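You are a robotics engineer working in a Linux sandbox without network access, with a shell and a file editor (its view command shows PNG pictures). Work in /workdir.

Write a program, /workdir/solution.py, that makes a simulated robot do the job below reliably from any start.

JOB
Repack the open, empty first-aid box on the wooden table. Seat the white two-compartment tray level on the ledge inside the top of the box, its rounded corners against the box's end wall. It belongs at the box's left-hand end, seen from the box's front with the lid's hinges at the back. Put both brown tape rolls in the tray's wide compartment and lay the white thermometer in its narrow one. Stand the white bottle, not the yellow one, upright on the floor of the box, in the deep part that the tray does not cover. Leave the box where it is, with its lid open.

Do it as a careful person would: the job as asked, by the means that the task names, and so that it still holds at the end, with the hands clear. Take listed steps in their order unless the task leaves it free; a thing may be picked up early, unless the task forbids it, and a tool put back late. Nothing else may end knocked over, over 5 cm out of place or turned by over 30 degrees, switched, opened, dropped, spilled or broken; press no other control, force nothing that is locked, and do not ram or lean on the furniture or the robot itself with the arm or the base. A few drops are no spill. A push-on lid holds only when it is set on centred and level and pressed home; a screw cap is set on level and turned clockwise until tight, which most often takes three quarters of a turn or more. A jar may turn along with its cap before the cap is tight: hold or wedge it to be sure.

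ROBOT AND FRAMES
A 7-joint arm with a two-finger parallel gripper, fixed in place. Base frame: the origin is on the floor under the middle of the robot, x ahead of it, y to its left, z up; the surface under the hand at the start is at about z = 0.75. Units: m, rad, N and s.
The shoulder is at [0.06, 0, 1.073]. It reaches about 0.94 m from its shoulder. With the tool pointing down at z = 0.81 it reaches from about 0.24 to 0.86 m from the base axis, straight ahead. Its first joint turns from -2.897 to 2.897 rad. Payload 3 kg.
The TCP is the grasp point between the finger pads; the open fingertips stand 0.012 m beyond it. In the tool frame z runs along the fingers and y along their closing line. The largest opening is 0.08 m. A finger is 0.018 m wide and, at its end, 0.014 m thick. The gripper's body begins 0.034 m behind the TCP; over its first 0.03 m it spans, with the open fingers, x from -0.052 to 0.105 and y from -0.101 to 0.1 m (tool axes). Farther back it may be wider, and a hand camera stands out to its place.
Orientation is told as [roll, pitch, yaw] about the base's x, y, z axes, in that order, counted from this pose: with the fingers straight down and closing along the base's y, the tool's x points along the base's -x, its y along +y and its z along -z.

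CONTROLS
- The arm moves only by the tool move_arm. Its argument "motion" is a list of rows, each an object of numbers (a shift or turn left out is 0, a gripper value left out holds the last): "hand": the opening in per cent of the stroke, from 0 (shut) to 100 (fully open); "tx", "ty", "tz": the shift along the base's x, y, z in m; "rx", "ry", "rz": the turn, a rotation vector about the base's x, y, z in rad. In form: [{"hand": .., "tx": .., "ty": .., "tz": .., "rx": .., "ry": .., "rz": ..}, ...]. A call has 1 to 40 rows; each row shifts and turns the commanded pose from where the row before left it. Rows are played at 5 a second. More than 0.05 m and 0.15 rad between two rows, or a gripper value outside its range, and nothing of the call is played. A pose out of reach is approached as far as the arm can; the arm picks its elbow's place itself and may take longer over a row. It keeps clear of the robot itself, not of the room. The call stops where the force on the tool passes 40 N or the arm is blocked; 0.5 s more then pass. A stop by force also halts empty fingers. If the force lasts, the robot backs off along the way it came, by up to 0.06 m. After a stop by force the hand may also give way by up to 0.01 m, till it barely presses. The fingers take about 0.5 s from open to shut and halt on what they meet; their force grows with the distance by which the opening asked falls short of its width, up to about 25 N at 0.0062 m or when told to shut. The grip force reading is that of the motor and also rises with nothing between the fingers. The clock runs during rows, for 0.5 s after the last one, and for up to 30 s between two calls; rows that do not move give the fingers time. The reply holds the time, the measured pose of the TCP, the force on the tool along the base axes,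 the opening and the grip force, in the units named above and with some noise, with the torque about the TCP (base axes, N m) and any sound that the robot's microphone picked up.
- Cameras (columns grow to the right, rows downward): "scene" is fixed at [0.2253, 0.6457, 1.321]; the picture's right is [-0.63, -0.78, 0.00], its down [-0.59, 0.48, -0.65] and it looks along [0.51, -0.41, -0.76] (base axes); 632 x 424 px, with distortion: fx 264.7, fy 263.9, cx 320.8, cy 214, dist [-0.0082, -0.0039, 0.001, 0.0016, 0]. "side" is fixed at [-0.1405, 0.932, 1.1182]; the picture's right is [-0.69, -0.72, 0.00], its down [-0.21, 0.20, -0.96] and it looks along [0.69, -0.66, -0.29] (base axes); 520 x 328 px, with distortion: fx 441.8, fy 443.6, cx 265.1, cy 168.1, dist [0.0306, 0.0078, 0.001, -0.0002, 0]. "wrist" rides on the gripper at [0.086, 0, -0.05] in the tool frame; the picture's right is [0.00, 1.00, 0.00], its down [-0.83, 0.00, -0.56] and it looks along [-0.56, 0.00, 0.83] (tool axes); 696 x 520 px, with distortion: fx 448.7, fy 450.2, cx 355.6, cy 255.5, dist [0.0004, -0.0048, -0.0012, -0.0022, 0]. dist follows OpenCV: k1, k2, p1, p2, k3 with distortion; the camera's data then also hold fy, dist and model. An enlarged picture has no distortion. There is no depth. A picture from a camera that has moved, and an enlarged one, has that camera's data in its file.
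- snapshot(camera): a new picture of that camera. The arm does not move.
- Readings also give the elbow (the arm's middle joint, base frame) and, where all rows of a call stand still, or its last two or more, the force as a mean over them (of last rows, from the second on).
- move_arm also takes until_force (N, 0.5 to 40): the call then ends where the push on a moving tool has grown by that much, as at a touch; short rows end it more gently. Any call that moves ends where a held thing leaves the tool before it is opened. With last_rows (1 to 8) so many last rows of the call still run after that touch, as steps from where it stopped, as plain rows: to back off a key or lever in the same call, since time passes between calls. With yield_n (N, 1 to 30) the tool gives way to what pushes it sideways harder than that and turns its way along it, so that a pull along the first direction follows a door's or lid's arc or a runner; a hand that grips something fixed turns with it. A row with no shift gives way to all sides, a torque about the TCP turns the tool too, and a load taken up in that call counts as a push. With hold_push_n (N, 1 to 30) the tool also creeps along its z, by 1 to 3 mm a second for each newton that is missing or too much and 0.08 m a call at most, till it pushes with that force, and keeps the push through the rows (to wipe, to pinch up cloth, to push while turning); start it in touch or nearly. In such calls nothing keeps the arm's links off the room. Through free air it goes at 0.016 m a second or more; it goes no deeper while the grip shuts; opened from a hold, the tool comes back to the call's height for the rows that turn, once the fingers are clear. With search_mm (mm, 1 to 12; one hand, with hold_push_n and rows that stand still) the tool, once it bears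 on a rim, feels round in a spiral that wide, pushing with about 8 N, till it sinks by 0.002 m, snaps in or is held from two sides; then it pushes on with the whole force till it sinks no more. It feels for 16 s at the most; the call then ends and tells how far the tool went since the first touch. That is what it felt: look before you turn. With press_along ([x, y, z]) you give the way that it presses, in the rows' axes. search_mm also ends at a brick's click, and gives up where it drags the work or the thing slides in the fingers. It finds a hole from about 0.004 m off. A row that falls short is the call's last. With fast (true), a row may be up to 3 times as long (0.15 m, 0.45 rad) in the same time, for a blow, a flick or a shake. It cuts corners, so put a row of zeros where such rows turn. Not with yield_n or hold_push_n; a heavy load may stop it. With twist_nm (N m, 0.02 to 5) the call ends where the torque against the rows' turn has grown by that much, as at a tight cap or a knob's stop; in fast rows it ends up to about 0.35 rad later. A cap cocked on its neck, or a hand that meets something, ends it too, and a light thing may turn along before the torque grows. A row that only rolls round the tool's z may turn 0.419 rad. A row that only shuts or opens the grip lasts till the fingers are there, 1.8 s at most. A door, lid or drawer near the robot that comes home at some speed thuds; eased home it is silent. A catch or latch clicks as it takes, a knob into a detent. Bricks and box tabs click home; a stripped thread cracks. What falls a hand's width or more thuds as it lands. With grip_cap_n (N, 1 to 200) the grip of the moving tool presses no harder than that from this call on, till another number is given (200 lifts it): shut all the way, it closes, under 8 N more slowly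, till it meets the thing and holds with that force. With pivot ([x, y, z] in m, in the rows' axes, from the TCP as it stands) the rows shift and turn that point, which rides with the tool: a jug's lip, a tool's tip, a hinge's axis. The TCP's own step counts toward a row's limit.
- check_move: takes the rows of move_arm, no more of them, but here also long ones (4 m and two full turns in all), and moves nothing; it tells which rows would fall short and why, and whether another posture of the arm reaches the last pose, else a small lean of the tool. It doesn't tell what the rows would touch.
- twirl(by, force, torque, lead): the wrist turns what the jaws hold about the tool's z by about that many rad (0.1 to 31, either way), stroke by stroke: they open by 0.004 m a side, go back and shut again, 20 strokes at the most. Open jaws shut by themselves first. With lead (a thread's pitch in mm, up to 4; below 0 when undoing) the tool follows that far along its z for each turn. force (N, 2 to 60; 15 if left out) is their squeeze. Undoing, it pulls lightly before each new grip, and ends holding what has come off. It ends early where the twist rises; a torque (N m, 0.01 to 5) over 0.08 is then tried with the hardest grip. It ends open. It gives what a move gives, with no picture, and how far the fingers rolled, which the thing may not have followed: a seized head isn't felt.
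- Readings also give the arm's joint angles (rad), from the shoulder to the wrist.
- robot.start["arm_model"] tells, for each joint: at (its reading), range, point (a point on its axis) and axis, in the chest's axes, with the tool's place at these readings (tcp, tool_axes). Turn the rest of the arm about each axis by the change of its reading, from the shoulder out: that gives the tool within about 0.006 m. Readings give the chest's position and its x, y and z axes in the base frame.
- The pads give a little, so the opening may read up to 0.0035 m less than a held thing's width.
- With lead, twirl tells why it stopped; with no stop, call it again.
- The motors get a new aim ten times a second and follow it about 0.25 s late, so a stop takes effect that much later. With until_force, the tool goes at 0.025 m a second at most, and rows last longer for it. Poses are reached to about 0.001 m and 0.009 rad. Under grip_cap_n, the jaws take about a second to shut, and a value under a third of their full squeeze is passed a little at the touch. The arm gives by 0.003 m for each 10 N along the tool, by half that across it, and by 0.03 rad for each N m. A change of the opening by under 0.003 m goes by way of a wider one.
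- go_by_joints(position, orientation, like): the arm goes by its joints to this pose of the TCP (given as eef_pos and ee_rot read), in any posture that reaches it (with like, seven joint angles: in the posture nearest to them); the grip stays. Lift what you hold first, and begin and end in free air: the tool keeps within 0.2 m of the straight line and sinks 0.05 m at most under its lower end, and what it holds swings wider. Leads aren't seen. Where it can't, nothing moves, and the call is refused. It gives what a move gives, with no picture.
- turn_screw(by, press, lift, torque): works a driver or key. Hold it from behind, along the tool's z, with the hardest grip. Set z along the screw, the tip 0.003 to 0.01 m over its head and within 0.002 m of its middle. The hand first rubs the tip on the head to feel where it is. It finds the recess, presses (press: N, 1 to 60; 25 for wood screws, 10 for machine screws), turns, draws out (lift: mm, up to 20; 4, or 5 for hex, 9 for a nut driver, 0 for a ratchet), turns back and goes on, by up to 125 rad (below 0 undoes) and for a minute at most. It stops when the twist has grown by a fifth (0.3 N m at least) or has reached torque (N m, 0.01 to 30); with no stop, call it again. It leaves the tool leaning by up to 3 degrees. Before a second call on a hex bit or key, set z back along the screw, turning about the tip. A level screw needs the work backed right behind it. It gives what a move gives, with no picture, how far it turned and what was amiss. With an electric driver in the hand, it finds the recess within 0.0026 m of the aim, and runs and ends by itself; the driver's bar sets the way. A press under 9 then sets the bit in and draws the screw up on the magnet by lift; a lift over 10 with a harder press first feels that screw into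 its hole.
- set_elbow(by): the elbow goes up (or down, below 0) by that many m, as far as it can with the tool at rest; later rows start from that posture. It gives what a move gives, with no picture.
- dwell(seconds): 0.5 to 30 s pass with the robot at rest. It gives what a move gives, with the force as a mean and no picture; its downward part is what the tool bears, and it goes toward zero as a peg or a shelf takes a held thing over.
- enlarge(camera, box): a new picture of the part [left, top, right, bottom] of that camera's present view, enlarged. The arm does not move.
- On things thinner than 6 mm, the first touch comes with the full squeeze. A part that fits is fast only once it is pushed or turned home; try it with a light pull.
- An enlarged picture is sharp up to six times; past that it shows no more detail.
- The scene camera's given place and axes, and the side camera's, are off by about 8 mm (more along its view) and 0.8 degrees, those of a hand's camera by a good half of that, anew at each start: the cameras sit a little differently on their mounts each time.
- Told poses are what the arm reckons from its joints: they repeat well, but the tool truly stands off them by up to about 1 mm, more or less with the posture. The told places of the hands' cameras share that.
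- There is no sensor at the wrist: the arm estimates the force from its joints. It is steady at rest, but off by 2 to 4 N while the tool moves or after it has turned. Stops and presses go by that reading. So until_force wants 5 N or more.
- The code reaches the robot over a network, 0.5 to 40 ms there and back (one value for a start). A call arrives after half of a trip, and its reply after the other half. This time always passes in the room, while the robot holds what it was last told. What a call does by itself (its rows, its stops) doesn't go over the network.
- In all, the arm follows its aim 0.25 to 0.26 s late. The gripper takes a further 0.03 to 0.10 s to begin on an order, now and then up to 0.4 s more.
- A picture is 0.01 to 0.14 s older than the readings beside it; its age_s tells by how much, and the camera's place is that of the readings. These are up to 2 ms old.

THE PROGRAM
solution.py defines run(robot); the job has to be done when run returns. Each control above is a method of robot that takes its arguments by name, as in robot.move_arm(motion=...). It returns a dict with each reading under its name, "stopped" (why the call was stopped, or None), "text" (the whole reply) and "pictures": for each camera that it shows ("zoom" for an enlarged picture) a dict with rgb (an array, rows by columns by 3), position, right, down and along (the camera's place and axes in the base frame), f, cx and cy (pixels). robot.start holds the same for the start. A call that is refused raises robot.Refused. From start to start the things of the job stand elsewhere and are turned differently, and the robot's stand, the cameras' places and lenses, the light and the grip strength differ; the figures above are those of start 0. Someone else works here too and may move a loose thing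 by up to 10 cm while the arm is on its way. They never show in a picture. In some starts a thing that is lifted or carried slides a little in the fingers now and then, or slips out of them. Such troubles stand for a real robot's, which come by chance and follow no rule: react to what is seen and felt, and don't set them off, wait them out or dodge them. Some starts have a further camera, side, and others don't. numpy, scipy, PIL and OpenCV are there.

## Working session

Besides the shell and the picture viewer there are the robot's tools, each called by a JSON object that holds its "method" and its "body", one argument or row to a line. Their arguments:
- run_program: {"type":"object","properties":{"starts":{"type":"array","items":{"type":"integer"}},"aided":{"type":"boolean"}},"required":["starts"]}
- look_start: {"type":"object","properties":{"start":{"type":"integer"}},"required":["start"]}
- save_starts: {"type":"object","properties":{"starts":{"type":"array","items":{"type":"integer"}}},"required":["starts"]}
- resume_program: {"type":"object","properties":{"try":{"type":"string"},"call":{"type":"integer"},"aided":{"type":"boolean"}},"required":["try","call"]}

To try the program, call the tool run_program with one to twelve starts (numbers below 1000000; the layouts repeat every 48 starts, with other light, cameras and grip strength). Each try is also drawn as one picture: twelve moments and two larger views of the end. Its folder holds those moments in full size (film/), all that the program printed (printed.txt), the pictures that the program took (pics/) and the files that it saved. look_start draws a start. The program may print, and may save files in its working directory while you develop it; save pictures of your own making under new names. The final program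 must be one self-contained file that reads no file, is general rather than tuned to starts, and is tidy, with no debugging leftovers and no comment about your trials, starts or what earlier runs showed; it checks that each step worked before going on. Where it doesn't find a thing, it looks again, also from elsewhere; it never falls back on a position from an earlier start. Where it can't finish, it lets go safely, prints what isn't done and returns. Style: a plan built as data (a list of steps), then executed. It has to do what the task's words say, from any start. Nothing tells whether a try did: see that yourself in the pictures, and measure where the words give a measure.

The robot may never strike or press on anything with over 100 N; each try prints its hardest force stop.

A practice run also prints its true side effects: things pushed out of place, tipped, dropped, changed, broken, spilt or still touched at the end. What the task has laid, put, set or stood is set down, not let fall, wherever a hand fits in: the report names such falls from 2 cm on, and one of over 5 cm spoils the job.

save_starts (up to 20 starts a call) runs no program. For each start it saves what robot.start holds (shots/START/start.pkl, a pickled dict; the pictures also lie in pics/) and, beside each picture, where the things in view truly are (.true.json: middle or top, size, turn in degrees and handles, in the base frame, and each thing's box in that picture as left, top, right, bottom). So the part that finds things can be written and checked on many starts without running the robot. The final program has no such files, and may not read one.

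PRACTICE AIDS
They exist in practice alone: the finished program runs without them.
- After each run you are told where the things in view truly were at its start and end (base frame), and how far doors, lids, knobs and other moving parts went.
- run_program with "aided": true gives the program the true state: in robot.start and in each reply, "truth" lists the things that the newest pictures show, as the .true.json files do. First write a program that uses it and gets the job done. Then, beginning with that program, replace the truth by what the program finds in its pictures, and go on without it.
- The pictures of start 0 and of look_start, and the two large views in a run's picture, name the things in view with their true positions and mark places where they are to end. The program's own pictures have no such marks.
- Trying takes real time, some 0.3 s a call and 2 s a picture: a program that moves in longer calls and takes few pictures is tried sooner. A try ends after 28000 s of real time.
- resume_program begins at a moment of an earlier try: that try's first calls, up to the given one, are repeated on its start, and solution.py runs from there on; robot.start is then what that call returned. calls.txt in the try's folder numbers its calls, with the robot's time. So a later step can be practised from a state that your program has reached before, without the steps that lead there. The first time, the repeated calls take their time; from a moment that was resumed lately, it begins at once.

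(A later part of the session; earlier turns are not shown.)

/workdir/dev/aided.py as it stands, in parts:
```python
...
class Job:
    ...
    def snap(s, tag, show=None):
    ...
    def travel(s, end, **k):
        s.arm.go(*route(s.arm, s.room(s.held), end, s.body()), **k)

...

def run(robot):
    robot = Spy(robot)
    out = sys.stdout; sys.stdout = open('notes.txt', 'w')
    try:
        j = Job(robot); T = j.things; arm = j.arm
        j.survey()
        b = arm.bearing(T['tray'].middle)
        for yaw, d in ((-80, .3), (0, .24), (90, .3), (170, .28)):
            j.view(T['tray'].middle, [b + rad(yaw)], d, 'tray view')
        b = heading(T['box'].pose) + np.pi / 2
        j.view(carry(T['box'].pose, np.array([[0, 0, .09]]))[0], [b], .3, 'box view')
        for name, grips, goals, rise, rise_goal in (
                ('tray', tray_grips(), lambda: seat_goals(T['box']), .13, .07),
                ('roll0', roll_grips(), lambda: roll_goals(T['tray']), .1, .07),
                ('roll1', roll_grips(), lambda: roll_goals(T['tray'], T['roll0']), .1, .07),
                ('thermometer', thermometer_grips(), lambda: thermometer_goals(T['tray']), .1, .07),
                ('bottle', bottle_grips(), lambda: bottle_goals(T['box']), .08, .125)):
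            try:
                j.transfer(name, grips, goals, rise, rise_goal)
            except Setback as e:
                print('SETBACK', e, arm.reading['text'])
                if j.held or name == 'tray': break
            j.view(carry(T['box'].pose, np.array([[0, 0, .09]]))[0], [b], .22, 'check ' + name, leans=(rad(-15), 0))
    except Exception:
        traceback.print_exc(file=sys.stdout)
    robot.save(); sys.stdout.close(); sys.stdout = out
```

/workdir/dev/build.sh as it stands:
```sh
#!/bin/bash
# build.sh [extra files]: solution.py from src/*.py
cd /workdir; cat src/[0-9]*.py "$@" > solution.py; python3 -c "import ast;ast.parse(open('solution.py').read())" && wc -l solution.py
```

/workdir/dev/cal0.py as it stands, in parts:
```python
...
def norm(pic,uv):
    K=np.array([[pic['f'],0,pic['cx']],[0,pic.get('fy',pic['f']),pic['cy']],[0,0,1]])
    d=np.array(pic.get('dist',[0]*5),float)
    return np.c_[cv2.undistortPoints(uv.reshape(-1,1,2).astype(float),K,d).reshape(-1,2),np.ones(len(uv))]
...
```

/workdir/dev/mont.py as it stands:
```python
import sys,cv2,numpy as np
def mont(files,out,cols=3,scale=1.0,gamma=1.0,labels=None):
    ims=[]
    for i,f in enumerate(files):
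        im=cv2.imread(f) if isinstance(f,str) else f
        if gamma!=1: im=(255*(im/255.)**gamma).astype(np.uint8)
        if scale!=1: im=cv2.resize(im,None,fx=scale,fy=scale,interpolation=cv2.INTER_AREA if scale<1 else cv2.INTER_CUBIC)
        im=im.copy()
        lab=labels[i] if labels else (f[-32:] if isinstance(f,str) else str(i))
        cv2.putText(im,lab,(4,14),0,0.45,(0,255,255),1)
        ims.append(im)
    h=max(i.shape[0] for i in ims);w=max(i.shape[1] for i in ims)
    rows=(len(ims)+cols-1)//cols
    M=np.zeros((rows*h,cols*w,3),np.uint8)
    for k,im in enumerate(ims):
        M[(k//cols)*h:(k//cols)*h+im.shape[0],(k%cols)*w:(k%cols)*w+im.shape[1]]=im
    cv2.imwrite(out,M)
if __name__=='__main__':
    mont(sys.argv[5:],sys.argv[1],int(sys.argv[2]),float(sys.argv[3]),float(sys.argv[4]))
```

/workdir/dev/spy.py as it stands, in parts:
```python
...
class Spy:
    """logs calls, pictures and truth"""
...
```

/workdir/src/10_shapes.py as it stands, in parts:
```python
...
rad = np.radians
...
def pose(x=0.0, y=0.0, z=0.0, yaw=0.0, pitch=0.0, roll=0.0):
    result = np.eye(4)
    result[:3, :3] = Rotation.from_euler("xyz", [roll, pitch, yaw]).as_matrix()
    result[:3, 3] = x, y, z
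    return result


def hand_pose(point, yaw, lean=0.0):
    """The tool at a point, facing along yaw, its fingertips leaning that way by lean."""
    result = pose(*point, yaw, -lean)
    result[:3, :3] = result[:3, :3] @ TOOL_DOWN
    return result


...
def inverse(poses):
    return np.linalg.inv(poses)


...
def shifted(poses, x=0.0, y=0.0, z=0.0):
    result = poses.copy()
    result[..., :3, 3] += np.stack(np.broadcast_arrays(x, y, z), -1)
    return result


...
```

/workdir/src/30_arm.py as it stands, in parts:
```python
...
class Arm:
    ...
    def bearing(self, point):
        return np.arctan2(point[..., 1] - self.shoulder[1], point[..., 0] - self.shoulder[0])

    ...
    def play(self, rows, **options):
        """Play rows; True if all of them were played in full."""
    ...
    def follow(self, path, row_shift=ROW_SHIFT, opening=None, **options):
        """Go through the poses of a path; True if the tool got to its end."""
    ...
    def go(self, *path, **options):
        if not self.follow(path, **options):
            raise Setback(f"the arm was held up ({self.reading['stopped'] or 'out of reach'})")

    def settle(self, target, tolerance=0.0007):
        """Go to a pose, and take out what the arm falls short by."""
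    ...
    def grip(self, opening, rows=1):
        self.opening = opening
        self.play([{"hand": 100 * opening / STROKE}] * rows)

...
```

```bash
cd /workdir; for n in 1 3 4 5 6 7 13 15; do echo "#### $n"; grep -E '!!|LOST|SETBACK|touch|stopped|Trace|Error|no view' runs/008_start$n/notes.txt | cut -c1-200; done; for n in 3 4 6 15; do echo "#### $n"; grep -E 'bottle' runs/008_start$n/notes.txt | cut -c1-140; done
```

```text
#### 1
   [call 109 t=109.2] stopped=stopped in row 8: the force on the tool changed by as much as was asked; the commanded pose now lies on the row's line, as far along as the tool got force=[0.0, 0.2, 2.2]
   [call 112 t=110.9] stopped=stopped in row 1: the force on the tool changed by as much as was asked; the commanded pose now lies on the row's line, as far along as the tool got force=[-0.3, 0.4, 1.7
   !! thermometer moved by [-0.088 -0.002  0.   ] yaw -30 tilt 0 t=130.0 tcp dist 0.054 tag thermometer down
LOST t: 132.7
#### 3
   [call 87 t=99.8] stopped=stopped in row 1: the force on the tool changed by as much as was asked; the commanded pose now lies on the row's line, as far along as the tool got force=[0.0, -0.7, 0.7] 
   !! bottle moved by [-0.054  0.034  0.069] yaw 46 tilt 3 t=206.0 tcp dist 0.193 tag check bottle
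#### 4
   !! bottle moved by [-0.025 -0.023 -0.126] yaw -1 tilt 0 t=208.9 tcp dist 0.196 tag check bottle
#### 5
#### 6
#### 7
#### 13
no view check tray
no view check roll0
no view check roll1
   [call 133 t=144.6] stopped=stopped in row 5: the held thing left the tool; the commanded pose is now the measured one force=[-0.7, 0.9, 1.7] []
LOST t: 144.6
stopped in row 5: the held thing left the tool; the commanded pose is now the measured one
no view check thermometer
no view check bottle
#### 15
LOST t: 177.0
#### 3
bottle: grip 5 at [0.    0.    0.108] z-axis [ 0.  0. -1.] cost 0.22 0.13 0.00 feasible 11 11 cpu 1.1
  bottle hover           t= 177.1 w= 80.1 rel=[  0.5  -0.2 131.5] yaw-tool=-29.7 tilt=0 z=[0.75, 0.863] F=[1.8, 1.3, 0.2]
  bottle near            t= 180.2 w= 80.1 rel=[-0.   0.8 96.3] yaw-tool=-30.1 tilt=0 z=[0.75, 0.863] F=[0.7, 0.0, -0.4]
  bottle down            t= 183.7 w= 50.1 rel=[-0.5  0.1 51.3] yaw-tool=-30.1 tilt=0 z=[0.75, 0.863] F=[-1.6, -1.3, 0.9]
  bottle shut            t= 184.9 w= 24.6 rel=[-0.6  0.2 50.5] yaw-tool=-30.1 tilt=1 z=[0.75, 0.863] F=[-1.1, -0.5, 1.1]
  bottle lifted          t= 186.2 w= 25.2 rel=[-1.   2.1 50.6] yaw-tool=-30.1 tilt=3 z=[0.83, 0.945] F=[-0.5, 0.1, -1.5]
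  bottle midway          t= 188.4 w= 24.9 rel=[-1.1  1.6 50.5] yaw-tool=-30.0 tilt=3 z=[0.859, 0.974] F=[-0.4, 1.1, 0.5]
  bottle over            t= 190.8 w= 24.9 rel=[-1.2  1.3 50.7] yaw-tool=-30.2 tilt=2 z=[0.877, 0.992] F=[-1.0, 0.1, -1.6]
  bottle rim             t= 194.5 w= 24.9 rel=[-1.3  1.1 50. ] yaw-tool=-30.7 tilt=2 z=[0.783, 0.898] F=[-0.9, 0.1, -2.2]
  bottle low             t= 196.2 w= 24.9 rel=[-1.   1.4 50.5] yaw-tool=-30.7 tilt=2 z=[0.756, 0.871] F=[0.9, -0.8, -0.2]
  bottle set             t= 197.7 w= 24.9 rel=[-0.7  1.3 50.4] yaw-tool=-30.7 tilt=2 z=[0.753, 0.868] F=[-0.7, -0.2, -0.2]
  bottle released        t= 199.1 w= 39.9 rel=[-0.7 -4.2 49.2] yaw-tool=-29.7 tilt=4 z=[0.752, 0.869] F=[-0.4, -0.1, 0.6]
  bottle left            t= 201.0 w= 39.9 rel=[-0.8 -4.3 50.1] yaw-tool=-29.7 tilt=4 z=[0.878, 0.994] F=[-0.6, 0.7, -0.9]
== bottle in box: [ 62.   -3.  129.5] yaw 15.0 tilt 4
   !! bottle moved by [-0.054  0.034  0.069] yaw 46 tilt 3 t=206.0 tcp dist 0.193 tag check bottle
#### 4
bottle: grip 4 at [0.    0.    0.108] z-axis [-0.1   0.   -0.99] cost 0.33 0.28 0.38 feasible 11 11 cpu 1.2
  bottle hover           t= 179.0 w= 80.1 rel=[-14.9   0.6 130.2] yaw-tool=164.9 tilt=0 z=[0.75, 0.863] F=[-0.7, -1.8, -0.4]
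  bottle near            t= 179.9 w= 80.1 rel=[-10.9  -0.   96.2] yaw-tool=164.9 tilt=0 z=[0.75, 0.863] F=[-1.6, -1.6, -0.4]
  bottle down            t= 183.3 w= 49.9 rel=[-6.1 -0.3 51.1] yaw-tool=164.9 tilt=0 z=[0.75, 0.863] F=[1.9, 0.5, 1.0]
  bottle shut            t= 184.5 w= 25.1 rel=[-6.  -0.3 50.2] yaw-tool=164.9 tilt=0 z=[0.75, 0.863] F=[1.6, 0.3, 1.0]
  bottle lifted          t= 185.8 w= 24.9 rel=[-6.4  0.1 51.1] yaw-tool=164.8 tilt=0 z=[0.83, 0.943] F=[1.8, -0.3, -2.4]
  bottle midway          t= 189.0 w= 24.9 rel=[-5.7 -0.6 51. ] yaw-tool=164.7 tilt=0 z=[0.861, 0.974] F=[0.5, 0.8, -4.2]
  bottle over            t= 192.1 w= 24.9 rel=[-6.2 -0.1 50.2] yaw-tool=165.1 tilt=0 z=[0.878, 0.991] F=[2.6, -1.6, -4.2]
  bottle rim             t= 194.3 w= 24.9 rel=[-5.4 -0.6 50.7] yaw-tool=165.1 tilt=0 z=[0.783, 0.896] F=[2.6, -1.0, -3.4]
  bottle low             t= 196.1 w= 24.9 rel=[-5.4 -0.5 50.6] yaw-tool=165.2 tilt=0 z=[0.756, 0.87] F=[0.0, 0.1, -2.1]
  bottle set             t= 197.5 w= 24.9 rel=[-5.3 -0.3 50.5] yaw-tool=165.2 tilt=0 z=[0.753, 0.866] F=[-0.4, 0.9, 0.1]
  bottle released        t= 198.8 w= 39.8 rel=[-4.7  6.2 50.4] yaw-tool=165.2 tilt=2 z=[0.753, 0.867] F=[-0.3, 0.8, 0.3]
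  bottle left            t= 200.8 w= 39.8 rel=[-4.5  6.  50.4] yaw-tool=165.1 tilt=2 z=[0.878, 0.992] F=[-0.8, -0.5, -2.1]
== bottle in box: [ 62.9  -4.1 128.5] yaw 30.0 tilt 2
   !! bottle moved by [-0.025 -0.023 -0.126] yaw -1 tilt 0 t=208.9 tcp dist 0.196 tag check bottle
#### 6
bottle: grip 4 at [0.    0.    0.108] z-axis [-0.1   0.   -0.99] cost 0.13 0.42 0.38 feasible 11 11 cpu 0.9
  bottle hover           t= 166.8 w= 79.9 rel=[-13.8  -0.4 129.8] yaw-tool=-29.8 tilt=0 z=[0.75, 0.863] F=[0.6, 1.7, -0.7]
  bottle near            t= 167.7 w= 79.9 rel=[-9.8  0.1 95.8] yaw-tool=-29.8 tilt=0 z=[0.75, 0.863] F=[1.1, 1.3, -1.5]
  bottle down            t= 171.1 w= 50.0 rel=[-5.  -0.  50.5] yaw-tool=-29.8 tilt=0 z=[0.75, 0.863] F=[-0.3, -0.4, 0.0]
  bottle shut            t= 172.3 w= 24.8 rel=[-4.9 -0.  49.5] yaw-tool=-29.8 tilt=0 z=[0.75, 0.863] F=[-0.4, -0.4, -0.1]
  bottle lifted          t= 173.6 w= 24.8 rel=[-4.8  0.3 49.5] yaw-tool=-29.8 tilt=0 z=[0.83, 0.943] F=[0.0, -0.8, -0.6]
  bottle midway          t= 177.3 w= 24.8 rel=[-5.3 -0.4 49.7] yaw-tool=-29.6 tilt=1 z=[0.86, 0.974] F=[-6.3, -4.0, -0.9]
  bottle over            t= 181.0 w= 24.8 rel=[-4.7 -1.  49.9] yaw-tool=-29.6 tilt=1 z=[0.88, 0.994] F=[-5.7, -5.0, -0.2]
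  bottle rim             t= 182.6 w= 24.8 rel=[-4.3 -0.7 50.2] yaw-tool=-29.1 tilt=1 z=[0.785, 0.898] F=[-5.3, -4.3, -1.1]
  bottle low             t= 184.3 w= 24.8 rel=[-4.2 -1.  49.3] yaw-tool=-29.1 tilt=1 z=[0.758, 0.871] F=[-0.8, -0.8, -0.7]
  bottle set             t= 185.7 w= 24.8 rel=[-4.6 -1.  50.2] yaw-tool=-29.1 tilt=1 z=[0.755, 0.868] F=[0.2, 0.3, -0.3]
  bottle released        t= 187.0 w= 39.8 rel=[ 1.4  8.9 50.9] yaw-tool=-55.1 tilt=4 z=[0.752, 0.869] F=[0.1, 0.2, 0.7]
  bottle left            t= 188.9 w= 39.8 rel=[-13.5  13.7 176.8] yaw-tool=-54.1 tilt=0 z=[0.753, 0.866] F=[0.5, 0.9, -1.6]
== bottle in box: [72.   5.   2.5] yaw -144.0 tilt 0
#### 15
bottle: grip 1 at [0.    0.    0.108] z-axis [-0.41  0.   -0.91] cost 0.96 0.16 1.50 feasible 8 11 cpu 1.2
  bottle hover           t= 169.3 w= 79.7 rel=[-52.6   0.9 119.8] yaw-tool=-105.1 tilt=0 z=[0.75, 0.863] F=[-3.2, 1.9, -1.0]
  bottle near            t= 171.0 w= 79.7 rel=[-39.    0.7  88.4] yaw-tool=-105.0 tilt=0 z=[0.75, 0.863] F=[-3.6, 2.7, -0.4]
  bottle down            t= 174.4 w= 49.9 rel=[-20.2  -0.6  47.3] yaw-tool=-104.6 tilt=0 z=[0.75, 0.863] F=[0.6, -1.0, 0.8]
  bottle shut            t= 175.6 w= 24.8 rel=[-19.7  -0.7  46.4] yaw-tool=-104.6 tilt=0 z=[0.75, 0.863] F=[1.2, -1.1, 1.0]
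  bottle lifted          t= 177.0 w=  0.0 rel=[-81.4 -80.  144.9] yaw-tool=-167.6 tilt=90 z=[0.744, 0.801] F=[0.0, 0.0, 0.9]
bottle: grip 1 at [0.    0.    0.108] z-axis [-0.41  0.   -0.91] cost 0.74 0.16 1.50 feasible 8 11 cpu 1.0
  bottle hover           t= 180.3 w= 79.9 rel=[-53.   -0.  121.1] yaw-tool=-164.7 tilt=90 z=[0.743, 0.8] F=[-0.2, 0.0, -0.1]
bottle: grip 1 at [0.    0.    0.108] z-axis [-0.41  0.   -0.91] cost 0.72 0.16 1.50 feasible 8 11 cpu 1.1
  bottle hover           t= 182.2 w= 79.9 rel=[-52.9   0.  121.2] yaw-tool=-164.7 tilt=90 z=[0.743, 0.8] F=[0.0, -1.3, 0.4]
bottle: grip 1 at [0.    0.    0.108] z-axis [-0.41  0.   -0.91] cost 0.72 0.16 1.50 feasible 8 11 cpu 1.1
  bottle hover           t= 184.1 w= 79.9 rel=[-52.9   0.  121.2] yaw-tool=-164.7 tilt=90 z=[0.743, 0.8] F=[0.6, -1.5, 0.3]
```

```bash
cd /workdir; cat > dev/show.py <<'PYEOF'
import sys,pickle,cv2,numpy as np
sys.path.append('/workdir/dev')
from mont import mont
def bright(rgb):
    im=rgb[:,:,::-1].astype(np.float32); g=np.percentile(im,99)
    return (255*np.clip(im/g,0,1)**.75).astype(np.uint8)
if __name__=='__main__':
    out,cols,scale=sys.argv[1],int(sys.argv[2]),float(sys.argv[3]); ims=[];labs=[]
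    for spec in sys.argv[4:]:
        run,tags=spec.split(':'); L=pickle.load(open(f'/workdir/runs/{run}/log.pkl','rb'))
        for tag in tags.split(','):
            for i,l in enumerate(L):
                if l['tag']==tag or str(i)==tag: ims.append(bright(l['pic']['rgb'])); labs.append(f"{run} {i} {l['tag']}")
    mont(ims,out,cols,scale,1,labs)
PYEOF
python3 dev/show.py view/a.png 3 .7 "008_start3:bottle shut,bottle lifted,bottle left" "008_start4:bottle shut,bottle released,bottle left"; grep -B1 -A1 stopped runs/008_start{1,3}/notes.txt | cut -c1-170; grep -A14 -m1 '^thermometer' runs/008_start13/notes.txt | cut -c1-150; grep -E 'thermometer (hover|near)' runs/008_start13/notes.txt
```

```text
runs/008_start1/notes.txt-  roll1 rim              t= 106.7 w= 34.0 rel=[ 0.3  1.2 14.7] yaw-tool=-74.7 tilt=0 z=[0.854, 0.879] F=[-1.6, 1.7, -1.1]
runs/008_start1/notes.txt:   [call 109 t=109.2] stopped=stopped in row 8: the force on the tool changed by as much as was asked; the commanded pose now lies on the row's 
runs/008_start1/notes.txt-  roll1 low              t= 109.2 w= 34.0 rel=[ 0.2 -0.  14.5] yaw-tool=-74.7 tilt=0 z=[0.817, 0.842] F=[0.0, 0.2, 2.2]
runs/008_start1/notes.txt:   [call 112 t=110.9] stopped=stopped in row 1: the force on the tool changed by as much as was asked; the commanded pose now lies on the row's 
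runs/008_start1/notes.txt-  roll1 set              t= 110.9 w= 34.0 rel=[ 1.   0.4 14.5] yaw-tool=-75.2 tilt=0 z=[0.817, 0.842] F=[-0.3, 0.4, 1.7]
--
runs/008_start3/notes.txt-  roll0 low              t=  98.1 w= 33.9 rel=[-0.6 -0.9 11.9] yaw-tool=-44.9 tilt=0 z=[0.818, 0.843] F=[-1.1, 0.4, 1.5]
runs/008_start3/notes.txt:   [call 87 t=99.8] stopped=stopped in row 1: the force on the tool changed by as much as was asked; the commanded pose now lies on the row's li
runs/008_start3/notes.txt-  roll0 set              t=  99.8 w= 33.9 rel=[-0.3 -1.1 11.9] yaw-tool=-44.9 tilt=0 z=[0.817, 0.842] F=[0.0, -0.7, 0.7]
thermometer: grip 1 at [-0.052  0.     0.016] z-axis [-0.26  0.   -0.97] cost 0.61 6.46 0.94 feasible 23 44 cpu 0.3
  thermometer hover      t= 133.8 w= 79.8 rel=[-78.8  -0.1  93.9] yaw-tool=-0.2 tilt=0 z=[0.75, 0.761] F=[1.4, -0.5, -0.8]
  thermometer near       t= 137.3 w= 79.8 rel=[-64.4   0.5  40.6] yaw-tool=0.1 tilt=0 z=[0.75, 0.761] F=[-0.8, -2.5, 0.4]
  thermometer down       t= 141.3 w= 36.0 rel=[-52.3  -0.5  -3. ] yaw-tool=0.1 tilt=0 z=[0.75, 0.761] F=[0.5, 1.3, 1.1]
  thermometer shut       t= 142.5 w= 18.9 rel=[-53.   -0.7  -4.3] yaw-tool=0.1 tilt=0 z=[0.75, 0.761] F=[0.4, 0.6, 1.3]
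   [call 133 t=144.6] stopped=stopped in row 5: the held thing left the tool; the commanded pose is now the measured one force=[-0.7, 0.9, 1.7] []
  thermometer lifted     t= 144.6 w=  0.0 rel=[-66.4   5.5  96.8] yaw-tool=-14.9 tilt=0 z=[0.75, 0.761] F=[-0.7, 0.9, 1.7]
LOST t: 144.6
eef_pos: [0.1714, 0.4237, 0.8656]
ee_rot: [-0.001, 0.26, 1.778]
contact_force: [-0.7, 0.9, 1.7]
wrist_torque: [-0.19, -0.1, -0.03]
grip_width: 0.0
gripper_force: 27.2
joint angles: [1.429, 0.159, -0.084, 2.436, -0.138, 0.787, -0.326]
  thermometer hover      t= 133.8 w= 79.8 rel=[-78.8  -0.1  93.9] yaw-tool=-0.2 tilt=0 z=[0.75, 0.761] F=[1.4, -0.5, -0.8]
  thermometer near       t= 137.3 w= 79.8 rel=[-64.4   0.5  40.6] yaw-tool=0.1 tilt=0 z=[0.75, 0.761] F=[-0.8, -2.5, 0.4]
  thermometer hover      t= 147.2 w= 80.1 rel=[-77.9   0.2  94. ] yaw-tool=-0.3 tilt=0 z=[0.75, 0.761] F=[-0.3, 0.9, 0.8]
  thermometer near       t= 150.7 w= 80.1 rel=[-64.4   0.2  40.8] yaw-tool=-0.0 tilt=0 z=[0.75, 0.761] F=[-0.1, 0.6, 0.8]
```

View /workdir/view/a.png

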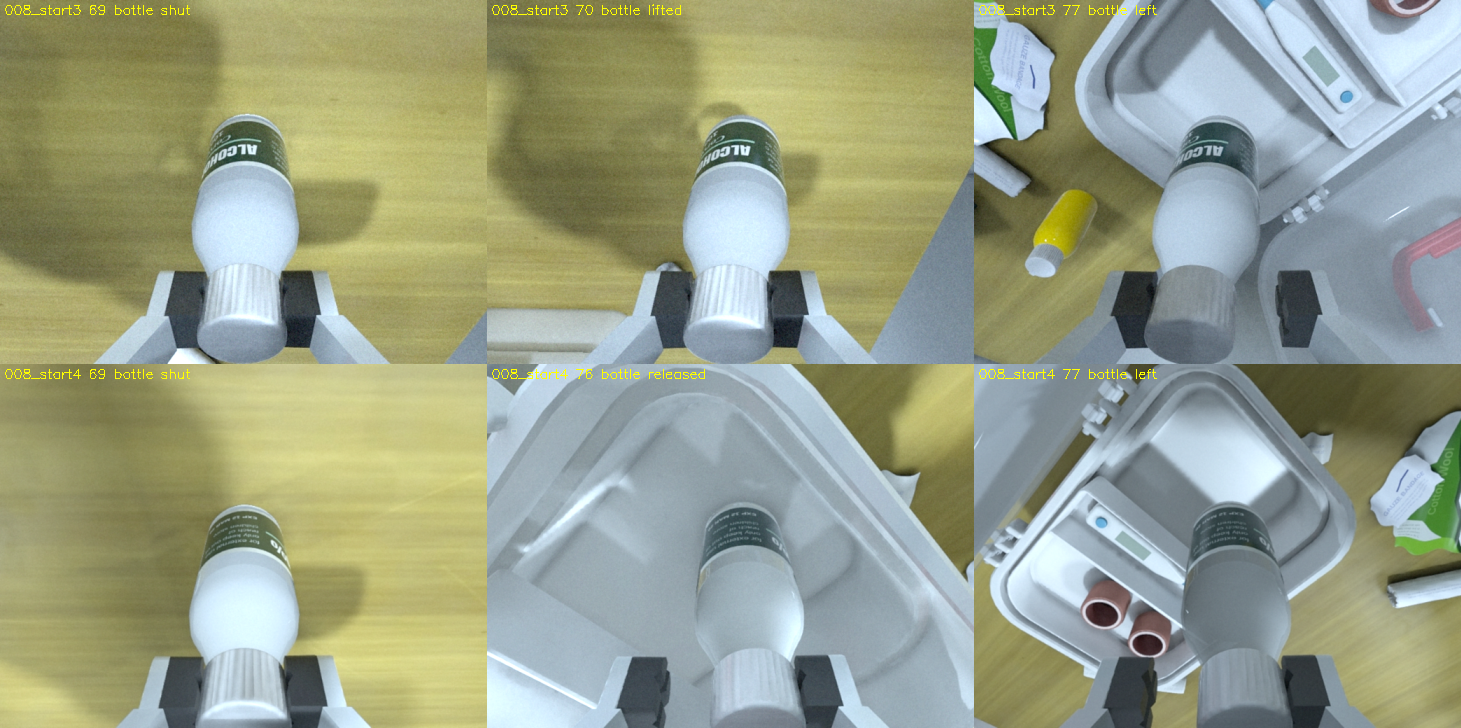

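```bash
cd /workdir; cat > dev/slides.py <<'PYEOF'
import sys,re,numpy as np
for f in sys.argv[1:]:
    last=None
    for l in open(f):
        m=re.match(r'\s+(\w+) (\w+)\s+t=\s*([\d.]+) w=\s*([\d.]+) rel=\[(.*?)\] yaw-tool=(\S+) tilt=(\S+) z=\[(.*?)\]',l)
        if not m: continue
        n,ph,t,w,rel,yaw,tilt,z=m.groups(); rel=np.array(rel.split(),float); cur=(n,ph,float(w),rel,float(yaw),float(tilt),z)
        if last and ph in('lifted','midway','over','rim','low','set') and (np.abs(rel-last[3]).max()>1.7 or abs(cur[4]-last[4])>1.5 or (n!='thermometer' and abs(cur[5]-last[5])>1)):
            print(f[5:16],n,last[1],'->',ph,'t',t,'d',(rel-last[3]).round(1),'dyaw',round(cur[4]-last[4],1),'tilt',last[5],cur[5],'w',last[2],w,'z',z)
        if last and ph=='released' and n!='thermometer' and np.abs(rel-last[3]).max()>1.7: print(f[5:16],n,'RELEASE',(rel-last[3]).round(1),tilt)
        if last and ph=='shut' and np.abs(rel-last[3]).max()>2.5: print(f[5:16],n,'SHUT',(rel-last[3]).round(1),tilt)
        last=cur
PYEOF
python3 dev/slides.py runs/008_start*/notes.txt; grep -h '^==' runs/008_start*/notes.txt | sort | cut -c1-70 | head -24; grep -h -E '^(tray|thermometer):' runs/008_start*/notes.txt | cut -c1-120
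```

```text
008_start1/ roll0 lifted -> midway t 73.8 d [-0.2  0.2  0.2] dyaw -11.9 tilt 0.0 0.0 w 35.2 34.4 z 0.882, 0.907
008_start1/ roll0 midway -> over t 75.9 d [ 0.5  0.6 -0.5] dyaw -7.0 tilt 0.0 0.0 w 34.4 34.4 z 0.887, 0.912
008_start1/ roll1 lifted -> midway t 102.5 d [ 0.5 -1.   4.8] dyaw -1.0 tilt 0.0 0.0 w 34.0 34.0 z 0.867, 0.892
008_start1/ thermometer shut -> lifted t 132.7 d [-26.    0.2  96.8] dyaw 0.0 tilt 0.0 0.0 w 0.0 0.0 z 0.75, 0.761
008_start1/ thermometer shut -> lifted t 144.1 d [ 0.2  0.  -0.2] dyaw -359.9 tilt 0.0 0.0 w 19.2 19.2 z 0.85, 0.861
008_start1/ thermometer lifted -> midway t 147.1 d [-0.4 -1.   0.5] dyaw 359.9 tilt 0.0 11.0 w 19.2 19.2 z 0.867, 0.903
008_start1/ bottle RELEASE [-0.8  2.2  1. ] 0
008_start13 roll0 lifted -> midway t 86.7 d [ 2.  -0.8 -0.1] dyaw -9.2 tilt 0.0 0.0 w 35.0 34.3 z 0.872, 0.897
008_start13 roll0 RELEASE [-0.2  0.1 -1.8] 0
008_start13 thermometer shut -> lifted t 144.6 d [-13.4   6.2 101.1] dyaw -15.0 tilt 0.0 0.0 w 18.9 0.0 z 0.75, 0.761
008_start15 thermometer lifted -> midway t 141.4 d [-2.1 -0.4  2.3] dyaw 359.6 tilt 0.0 13.0 w 19.1 18.9 z 0.864, 0.905
008_start15 thermometer midway -> over t 145.4 d [ 0.4  0.2 -0.1] dyaw -359.1 tilt 13.0 23.0 w 18.9 18.9 z 0.88, 0.942
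008_start15 bottle shut -> lifted t 177.0 d [-61.7 -79.3  98.5] dyaw -63.0 tilt 0.0 90.0 w 24.8 0.0 z 0.744, 0.801
008_start3/ roll0 midway -> over t 92.5 d [0.7 0.1 3.2] dyaw 0.0 tilt 0.0 0.0 w 33.9 33.9 z 0.885, 0.91
008_start3/ thermometer lifted -> midway t 157.9 d [ 0.4 -0.6  0.4] dyaw 359.5 tilt 0.0 10.0 w 18.3 18.3 z 0.881, 0.914
008_start3/ thermometer over -> rim t 163.8 d [0.  0.1 0.3] dyaw -359.5 tilt 18.0 18.0 w 18.3 18.3 z 0.876, 0.926
008_start3/ bottle shut -> lifted t 186.2 d [-0.4  1.9  0.1] dyaw 0.0 tilt 1.0 3.0 w 24.6 25.2 z 0.83, 0.945
008_start3/ bottle RELEASE [ 0.  -5.5 -1.2] 4
008_start4/ roll1 lifted -> midway t 123.5 d [0.7 0.4 4.6] dyaw 0.3 tilt 0.0 1.0 w 33.9 33.9 z 0.875, 0.9
008_start4/ thermometer over -> rim t 165.0 d [-1.3 -0.6  2.9] dyaw 0.4 tilt 21.0 24.0 w 18.9 18.9 z 0.851, 0.912
008_start4/ bottle RELEASE [ 0.6  6.5 -0.1] 2
008_start6/ roll1 midway -> over t 110.3 d [ 0.2 -1.3 -0.1] dyaw -17.7 tilt 0.0 0.0 w 34.7 34.0 z 0.888, 0.913
008_start6/ thermometer lifted -> midway t 146.3 d [0.3 0.1 1. ] dyaw -359.7 tilt 0.0 12.0 w 19.0 19.0 z 0.868, 0.905
008_start6/ thermometer midway -> over t 150.8 d [-0.1  1.6  0.2] dyaw 359.8 tilt 12.0 21.0 w 19.0 19.0 z 0.883, 0.94
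008_start6/ thermometer over -> rim t 152.4 d [-1.8 -1.1  2. ] dyaw 0.0 tilt 21.0 23.0 w 19.0 19.0 z 0.852, 0.913
008_start6/ bottle RELEASE [6.  9.9 0.7] 4
008_start7/ thermometer shut -> lifted t 139.2 d [-0.1 -0.5 -0.3] dyaw -359.9 tilt 0.0 0.0 w 18.8 18.8 z 0.849, 0.861
008_start7/ thermometer midway -> over t 148.7 d [ 0.1 -0.3  0.3] dyaw 359.8 tilt 12.0 21.0 w 18.8 18.8 z 0.882, 0.939
== bottle in box: [ 62.   -3.  129.5] yaw 15.0 tilt 4
== bottle in box: [ 62.9  -4.1 128.5] yaw 30.0 tilt 2
== bottle in box: [56.1  2.1  2.5] yaw 165.0 tilt 0
== bottle in box: [58.   0.   2.5] yaw -0.0 tilt 0
== bottle in box: [58.   1.   2.5] yaw 75.0 tilt 0
== bottle in box: [59.6 -1.4  2.5] yaw 166.0 tilt 0
== bottle in box: [72.   5.   2.5] yaw -144.0 tilt 0
== roll0 in box: [-72.   19.   67.5] yaw 16.0 tilt 0
== roll0 in box: [-73.9   5.3  67.5] yaw 60.0 tilt 0
== roll0 in box: [-73.9   6.3  67.5] yaw -135.0 tilt 0
== roll0 in box: [-75.7  18.4  67.5] yaw -150.0 tilt 0
== roll0 in box: [-75.9   6.4  67.5] yaw 56.0 tilt 0
== roll0 in box: [-75.9   6.4  67.5] yaw 60.0 tilt 0
== roll0 in box: [-76.2  15.6  67.5] yaw 96.0 tilt 0
== roll0 in box: [-78.   13.   67.5] yaw -29.0 tilt 0
== roll1 in box: [-71.  -35.   67.5] yaw 46.0 tilt 0
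== roll1 in box: [-74.6 -35.7  67.5] yaw 45.0 tilt 0
== roll1 in box: [-74.7 -41.7  67.5] yaw 135.0 tilt 0
== roll1 in box: [-74.8 -36.8  67.5] yaw -164.0 tilt 0
== roll1 in box: [-75.6 -35.6  67.5] yaw 14.0 tilt 0
== roll1 in box: [-75.7 -41.6  67.5] yaw -15.0 tilt 0
== roll1 in box: [-75.7 -41.6  67.5] yaw 59.0 tilt 0
== roll1 in box: [-76.  -36.   67.5] yaw -152.0 tilt 0
== thermometer in box: [-10.    0.   67.5] yaw -89.0 tilt 0
tray: grip 52 at [0.019 0.    0.024] z-axis [ 0.  0. -1.] cost 1.12 0.19 0.00 feasible 103 127 cpu 0.1
thermometer: grip 8 at [-0.052  0.     0.016] z-axis [ 0.26 -0.   -0.97] cost 0.55 4.76 0.94 feasible 16 56 cpu 0.7
thermometer: grip 8 at [-0.052  0.     0.016] z-axis [ 0.26 -0.   -0.97] cost 0.26 4.76 0.94 feasible 26 56 cpu 0.9
tray: grip 26 at [ 0.019 -0.03   0.024] z-axis [ 0.    0.14 -0.99] cost 0.49 0.58 1.10 feasible 174 47 cpu 0.1
thermometer: grip 1 at [-0.052  0.     0.016] z-axis [-0.26  0.   -0.97] cost 0.61 6.46 0.94 feasible 23 44 cpu 0.3
thermometer: grip 1 at [-0.052  0.     0.016] z-axis [-0.26  0.   -0.97] cost 0.34 6.46 0.94 feasible 24 44 cpu 0.3
tray: grip 51 at [0.019 0.    0.024] z-axis [-0.   -0.14 -0.99] cost 0.56 0.42 0.50 feasible 110 134 cpu 0.1
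thermometer: grip 9 at [-0.052  0.     0.016] z-axis [ 0.14 -0.   -0.99] cost 0.30 5.03 0.50 feasible 52 50 cpu 0.7
tray: grip 37 at [ 0.019 -0.02   0.024] z-axis [ 0.  0. -1.] cost 0.55 0.15 0.40 feasible 111 135 cpu 0.1
thermometer: grip 52 at [-0.01   0.     0.014] z-axis [ 0.  0. -1.] cost 0.79 10.71 2.52 feasible 12 50 cpu 0.8
tray: grip 46 at [ 0.019 -0.01   0.024] z-axis [ 0.    0.14 -0.99] cost 0.19 0.22 0.70 feasible 152 100 cpu 0.1
thermometer: grip 10 at [-0.052  0.     0.014] z-axis [ 0.  0. -1.] cost 0.36 5.51 0.00 feasible 42 56 cpu 0.6
tray: grip 37 at [ 0.019 -0.02   0.024] z-axis [ 0.  0. -1.] cost 0.81 0.18 0.40 feasible 135 127 cpu 0.1
thermometer: grip 8 at [-0.052  0.     0.016] z-axis [ 0.26 -0.   -0.97] cost 0.39 4.76 0.94 feasible 18 54 cpu 0.8
tray: grip 22 at [ 0.019 -0.03   0.024] z-axis [ 0.  0. -1.] cost 0.69 0.51 0.60 feasible 153 81 cpu 0.1
thermometer: grip 10 at [-0.052  0.     0.014] z-axis [ 0.  0. -1.] cost 0.57 5.79 0.00 feasible 36 56 cpu 0.6
tray: grip 52 at [0.019 0.    0.024] z-axis [ 0.  0. -1.] cost 0.79 0.19 0.00 feasible 114 127 cpu 0.1
thermometer: grip 10 at [-0.052  0.     0.014] z-axis [ 0.  0. -1.] cost 1.26 5.62 0.00 feasible 34 56 cpu 0.7
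```

```bash
cd /workdir; python3 - <<'PYEOF'
s=open('dev/aided.py').read()
s=s[:s.index('def run(robot):')]
s+='''
def run(robot):
    robot = Spy(robot)
    out = sys.stdout; sys.stdout = open('notes.txt', 'w')
    try:
        j = Job(robot); T = j.things; arm = j.arm
        for rep in range(5):
          for h, F in ((.108, 200), (.108, 8), (.112, 200), (.105, 12)):
            j.snap('x')
            if T['bottle'].raw['tilt'] > 20: raise Exception('tipped')
            p = T['bottle'].pose[:3, 3]; b = arm.bearing(p)
            G = hand_pose((p[0], p[1], .75 + h), b + rad(rep * 17 - 30), rad(6 * (rep % 2)))
            j.travel(shifted(G, z=.04), opening=.05)
            j.snap('x')
            if np.linalg.norm(T['bottle'].pose[:2, 3] - p[:2]) > .003: continue
            arm.settle(G)
            arm.play([{'hand': 0}] * 3, grip_cap_n=F)
            w = arm.width
            arm.follow([shifted(G, z=.01), shifted(G, y=.05, z=.01) @ pose(yaw=.5), shifted(G, z=.01)])
            j.snap('x'); rel0 = (inverse(arm.pose) @ np.r_[T['bottle'].raw['centre'], 1])[:3]
            arm.follow([G], row_shift=.005)
            arm.grip(.04, 3)
            j.snap('x'); rel = (inverse(arm.pose) @ np.r_[T['bottle'].raw['centre'], 1])[:3]
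            arm.go(shifted(G, z=.008)); j.snap('x')
            z = T['bottle'].raw['foot_top_z'][0]
            print(rep, h, F, 'w', w, 'held', (rel0 * 1000).round(1), 'released', (rel * 1000).round(1), 'z', z, 'STUCK' if z > .753 else '', flush=True)
            if z > .753:
                arm.go(shifted(G, z=-.001)); arm.grip(.08, 3); j.snap('x')
                arm.go(shifted(G, z=.008)); j.snap('x')
                print('    after wide opening', T['bottle'].raw['foot_top_z'], T['bottle'].raw['tilt'], T['bottle'].pose[:2, 3] - p[:2])
            arm.go(shifted(G, z=.04))
    except Exception:
        traceback.print_exc(file=sys.stdout)
    sys.stdout.close(); sys.stdout = out
'''
open('dev/captest.py','w').write(s)
PYEOF
dev/build.sh dev/captest.py
```

```text
730 solution.py
```

{"method": "run_program", "body": {
  "starts": [4,3],
  "aided": true
}}

```text
start 4: the program ran to its end; ended at 247 s after 299 calls; force stops 0; side effects: none; picture: runs/009_start4/film.png
truly, at the start (base frame, m): lift-out tray middle [0.611, 0.206, 0.766], turned 74.0 degrees; first-aid box ledge top [0.827, 0.244, 0.814], turned -89.0 degrees; plaster tape roll middle [0.524, 0.567, 0.762], turned 81.0 degrees; wide tray well top [0.605, 0.187, 0.753], turned 74.0 degrees; plaster tape roll middle [0.457, 0.417, 0.762], turned 81.0 degrees; digital thermometer middle [0.344, 0.604, 0.755], turned -115.0 degrees; narrow tray well top [0.622, 0.244, 0.753], turned 74.0 degrees; alcohol bottle middle [0.359, 0.306, 0.806], turned 165.0 degrees; bottle cap middle [0.359, 0.306, 0.857], turned 165.0 degrees; thermometer button middle [0.367, 0.652, 0.762], slid to -0.0 (shut 0.0, open 0.001)
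truly, at the end (base frame, m): lift-out tray middle [0.611, 0.206, 0.766], turned 74.0 degrees; first-aid box ledge top [0.827, 0.244, 0.814], turned -89.0 degrees; plaster tape roll middle [0.524, 0.567, 0.762], turned 81.0 degrees; wide tray well top [0.605, 0.187, 0.753], turned 74.0 degrees; plaster tape roll middle [0.457, 0.417, 0.762], turned 81.0 degrees; digital thermometer middle [0.344, 0.604, 0.755], turned -115.0 degrees; narrow tray well top [0.622, 0.244, 0.753], turned 74.0 degrees; alcohol bottle middle [0.366, 0.289, 0.806], turned 168.0 degrees; bottle cap middle [0.366, 0.289, 0.857], turned 168.0 degrees; long wrapped bandage middle [0.567, 0.034, 0.762]; long gauze roll middle [0.719, 0.39, 0.763]; short gauze roll middle [0.752, 0.342, 0.764]; torn paper sleeve middle [0.691, 0.014, 0.754], its own corners [[0.662, 0.038, 0.754], [0.68, -0.018, 0.759], [0.724, -0.008, 0.765], [0.704, 0.047, 0.76]], 100% lying open
truly, parts that move: thermometer button slides from 0 (shut) to 1 (open) mm: -0 at the start, -0 to -0 on the way, -0 at the end

start 3: the program ran to its end; ended at 257 s after 308 calls; force stops 0; side effects: none; picture: runs/009_start3/film.png
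truly, at the start (base frame, m): lift-out tray middle [0.569, 0.208, 0.766], turned 81.0 degrees; first-aid box ledge top [0.777, 0.244, 0.814], turned -89.0 degrees; plaster tape roll middle [0.607, 0.485, 0.762], turned -46.0 degrees; wide tray well top [0.566, 0.188, 0.753], turned 81.0 degrees; plaster tape roll middle [0.326, 0.406, 0.762], turned 68.0 degrees; digital thermometer middle [0.341, 0.505, 0.755], turned -176.0 degrees; narrow tray well top [0.575, 0.247, 0.753], turned 81.0 degrees; alcohol bottle middle [0.415, 0.431, 0.806], turned -28.0 degrees; first-aid box well top [0.779, 0.133, 0.753], turned -89.0 degrees; bottle cap middle [0.415, 0.431, 0.857], turned -28.0 degrees; thermometer button middle [0.394, 0.508, 0.762], slid to -0.0 (shut 0.0, open 0.001)
truly, at the end (base frame, m): lift-out tray middle [0.569, 0.208, 0.766], turned 81.0 degrees; first-aid box ledge top [0.777, 0.244, 0.814], turned -89.0 degrees; plaster tape roll middle [0.607, 0.485, 0.762], turned -46.0 degrees; wide tray well top [0.566, 0.188, 0.753], turned 81.0 degrees; plaster tape roll middle [0.326, 0.406, 0.762], turned 68.0 degrees; digital thermometer middle [0.34, 0.506, 0.755], turned -173.0 degrees; narrow tray well top [0.575, 0.247, 0.753], turned 81.0 degrees; alcohol bottle middle [0.423, 0.428, 0.806], turned -31.0 degrees; first-aid box well top [0.779, 0.133, 0.753], turned -89.0 degrees; bottle cap middle [0.423, 0.428, 0.857], turned -31.0 degrees; thermometer button middle [0.393, 0.512, 0.762], slid to -0.0 (shut 0.0, open 0.001); long gauze roll middle [0.669, 0.39, 0.763]; short gauze roll middle [0.702, 0.342, 0.764]; long wrapped bandage middle [0.517, 0.034, 0.762]; first-aid box middle [0.78, 0.189, 0.802], turned -89.0 degrees
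truly, parts that move: thermometer button slides from 0 (shut) to 1 (open) mm: -0 at the start, -0 to -0 on the way, -0 at the end
```

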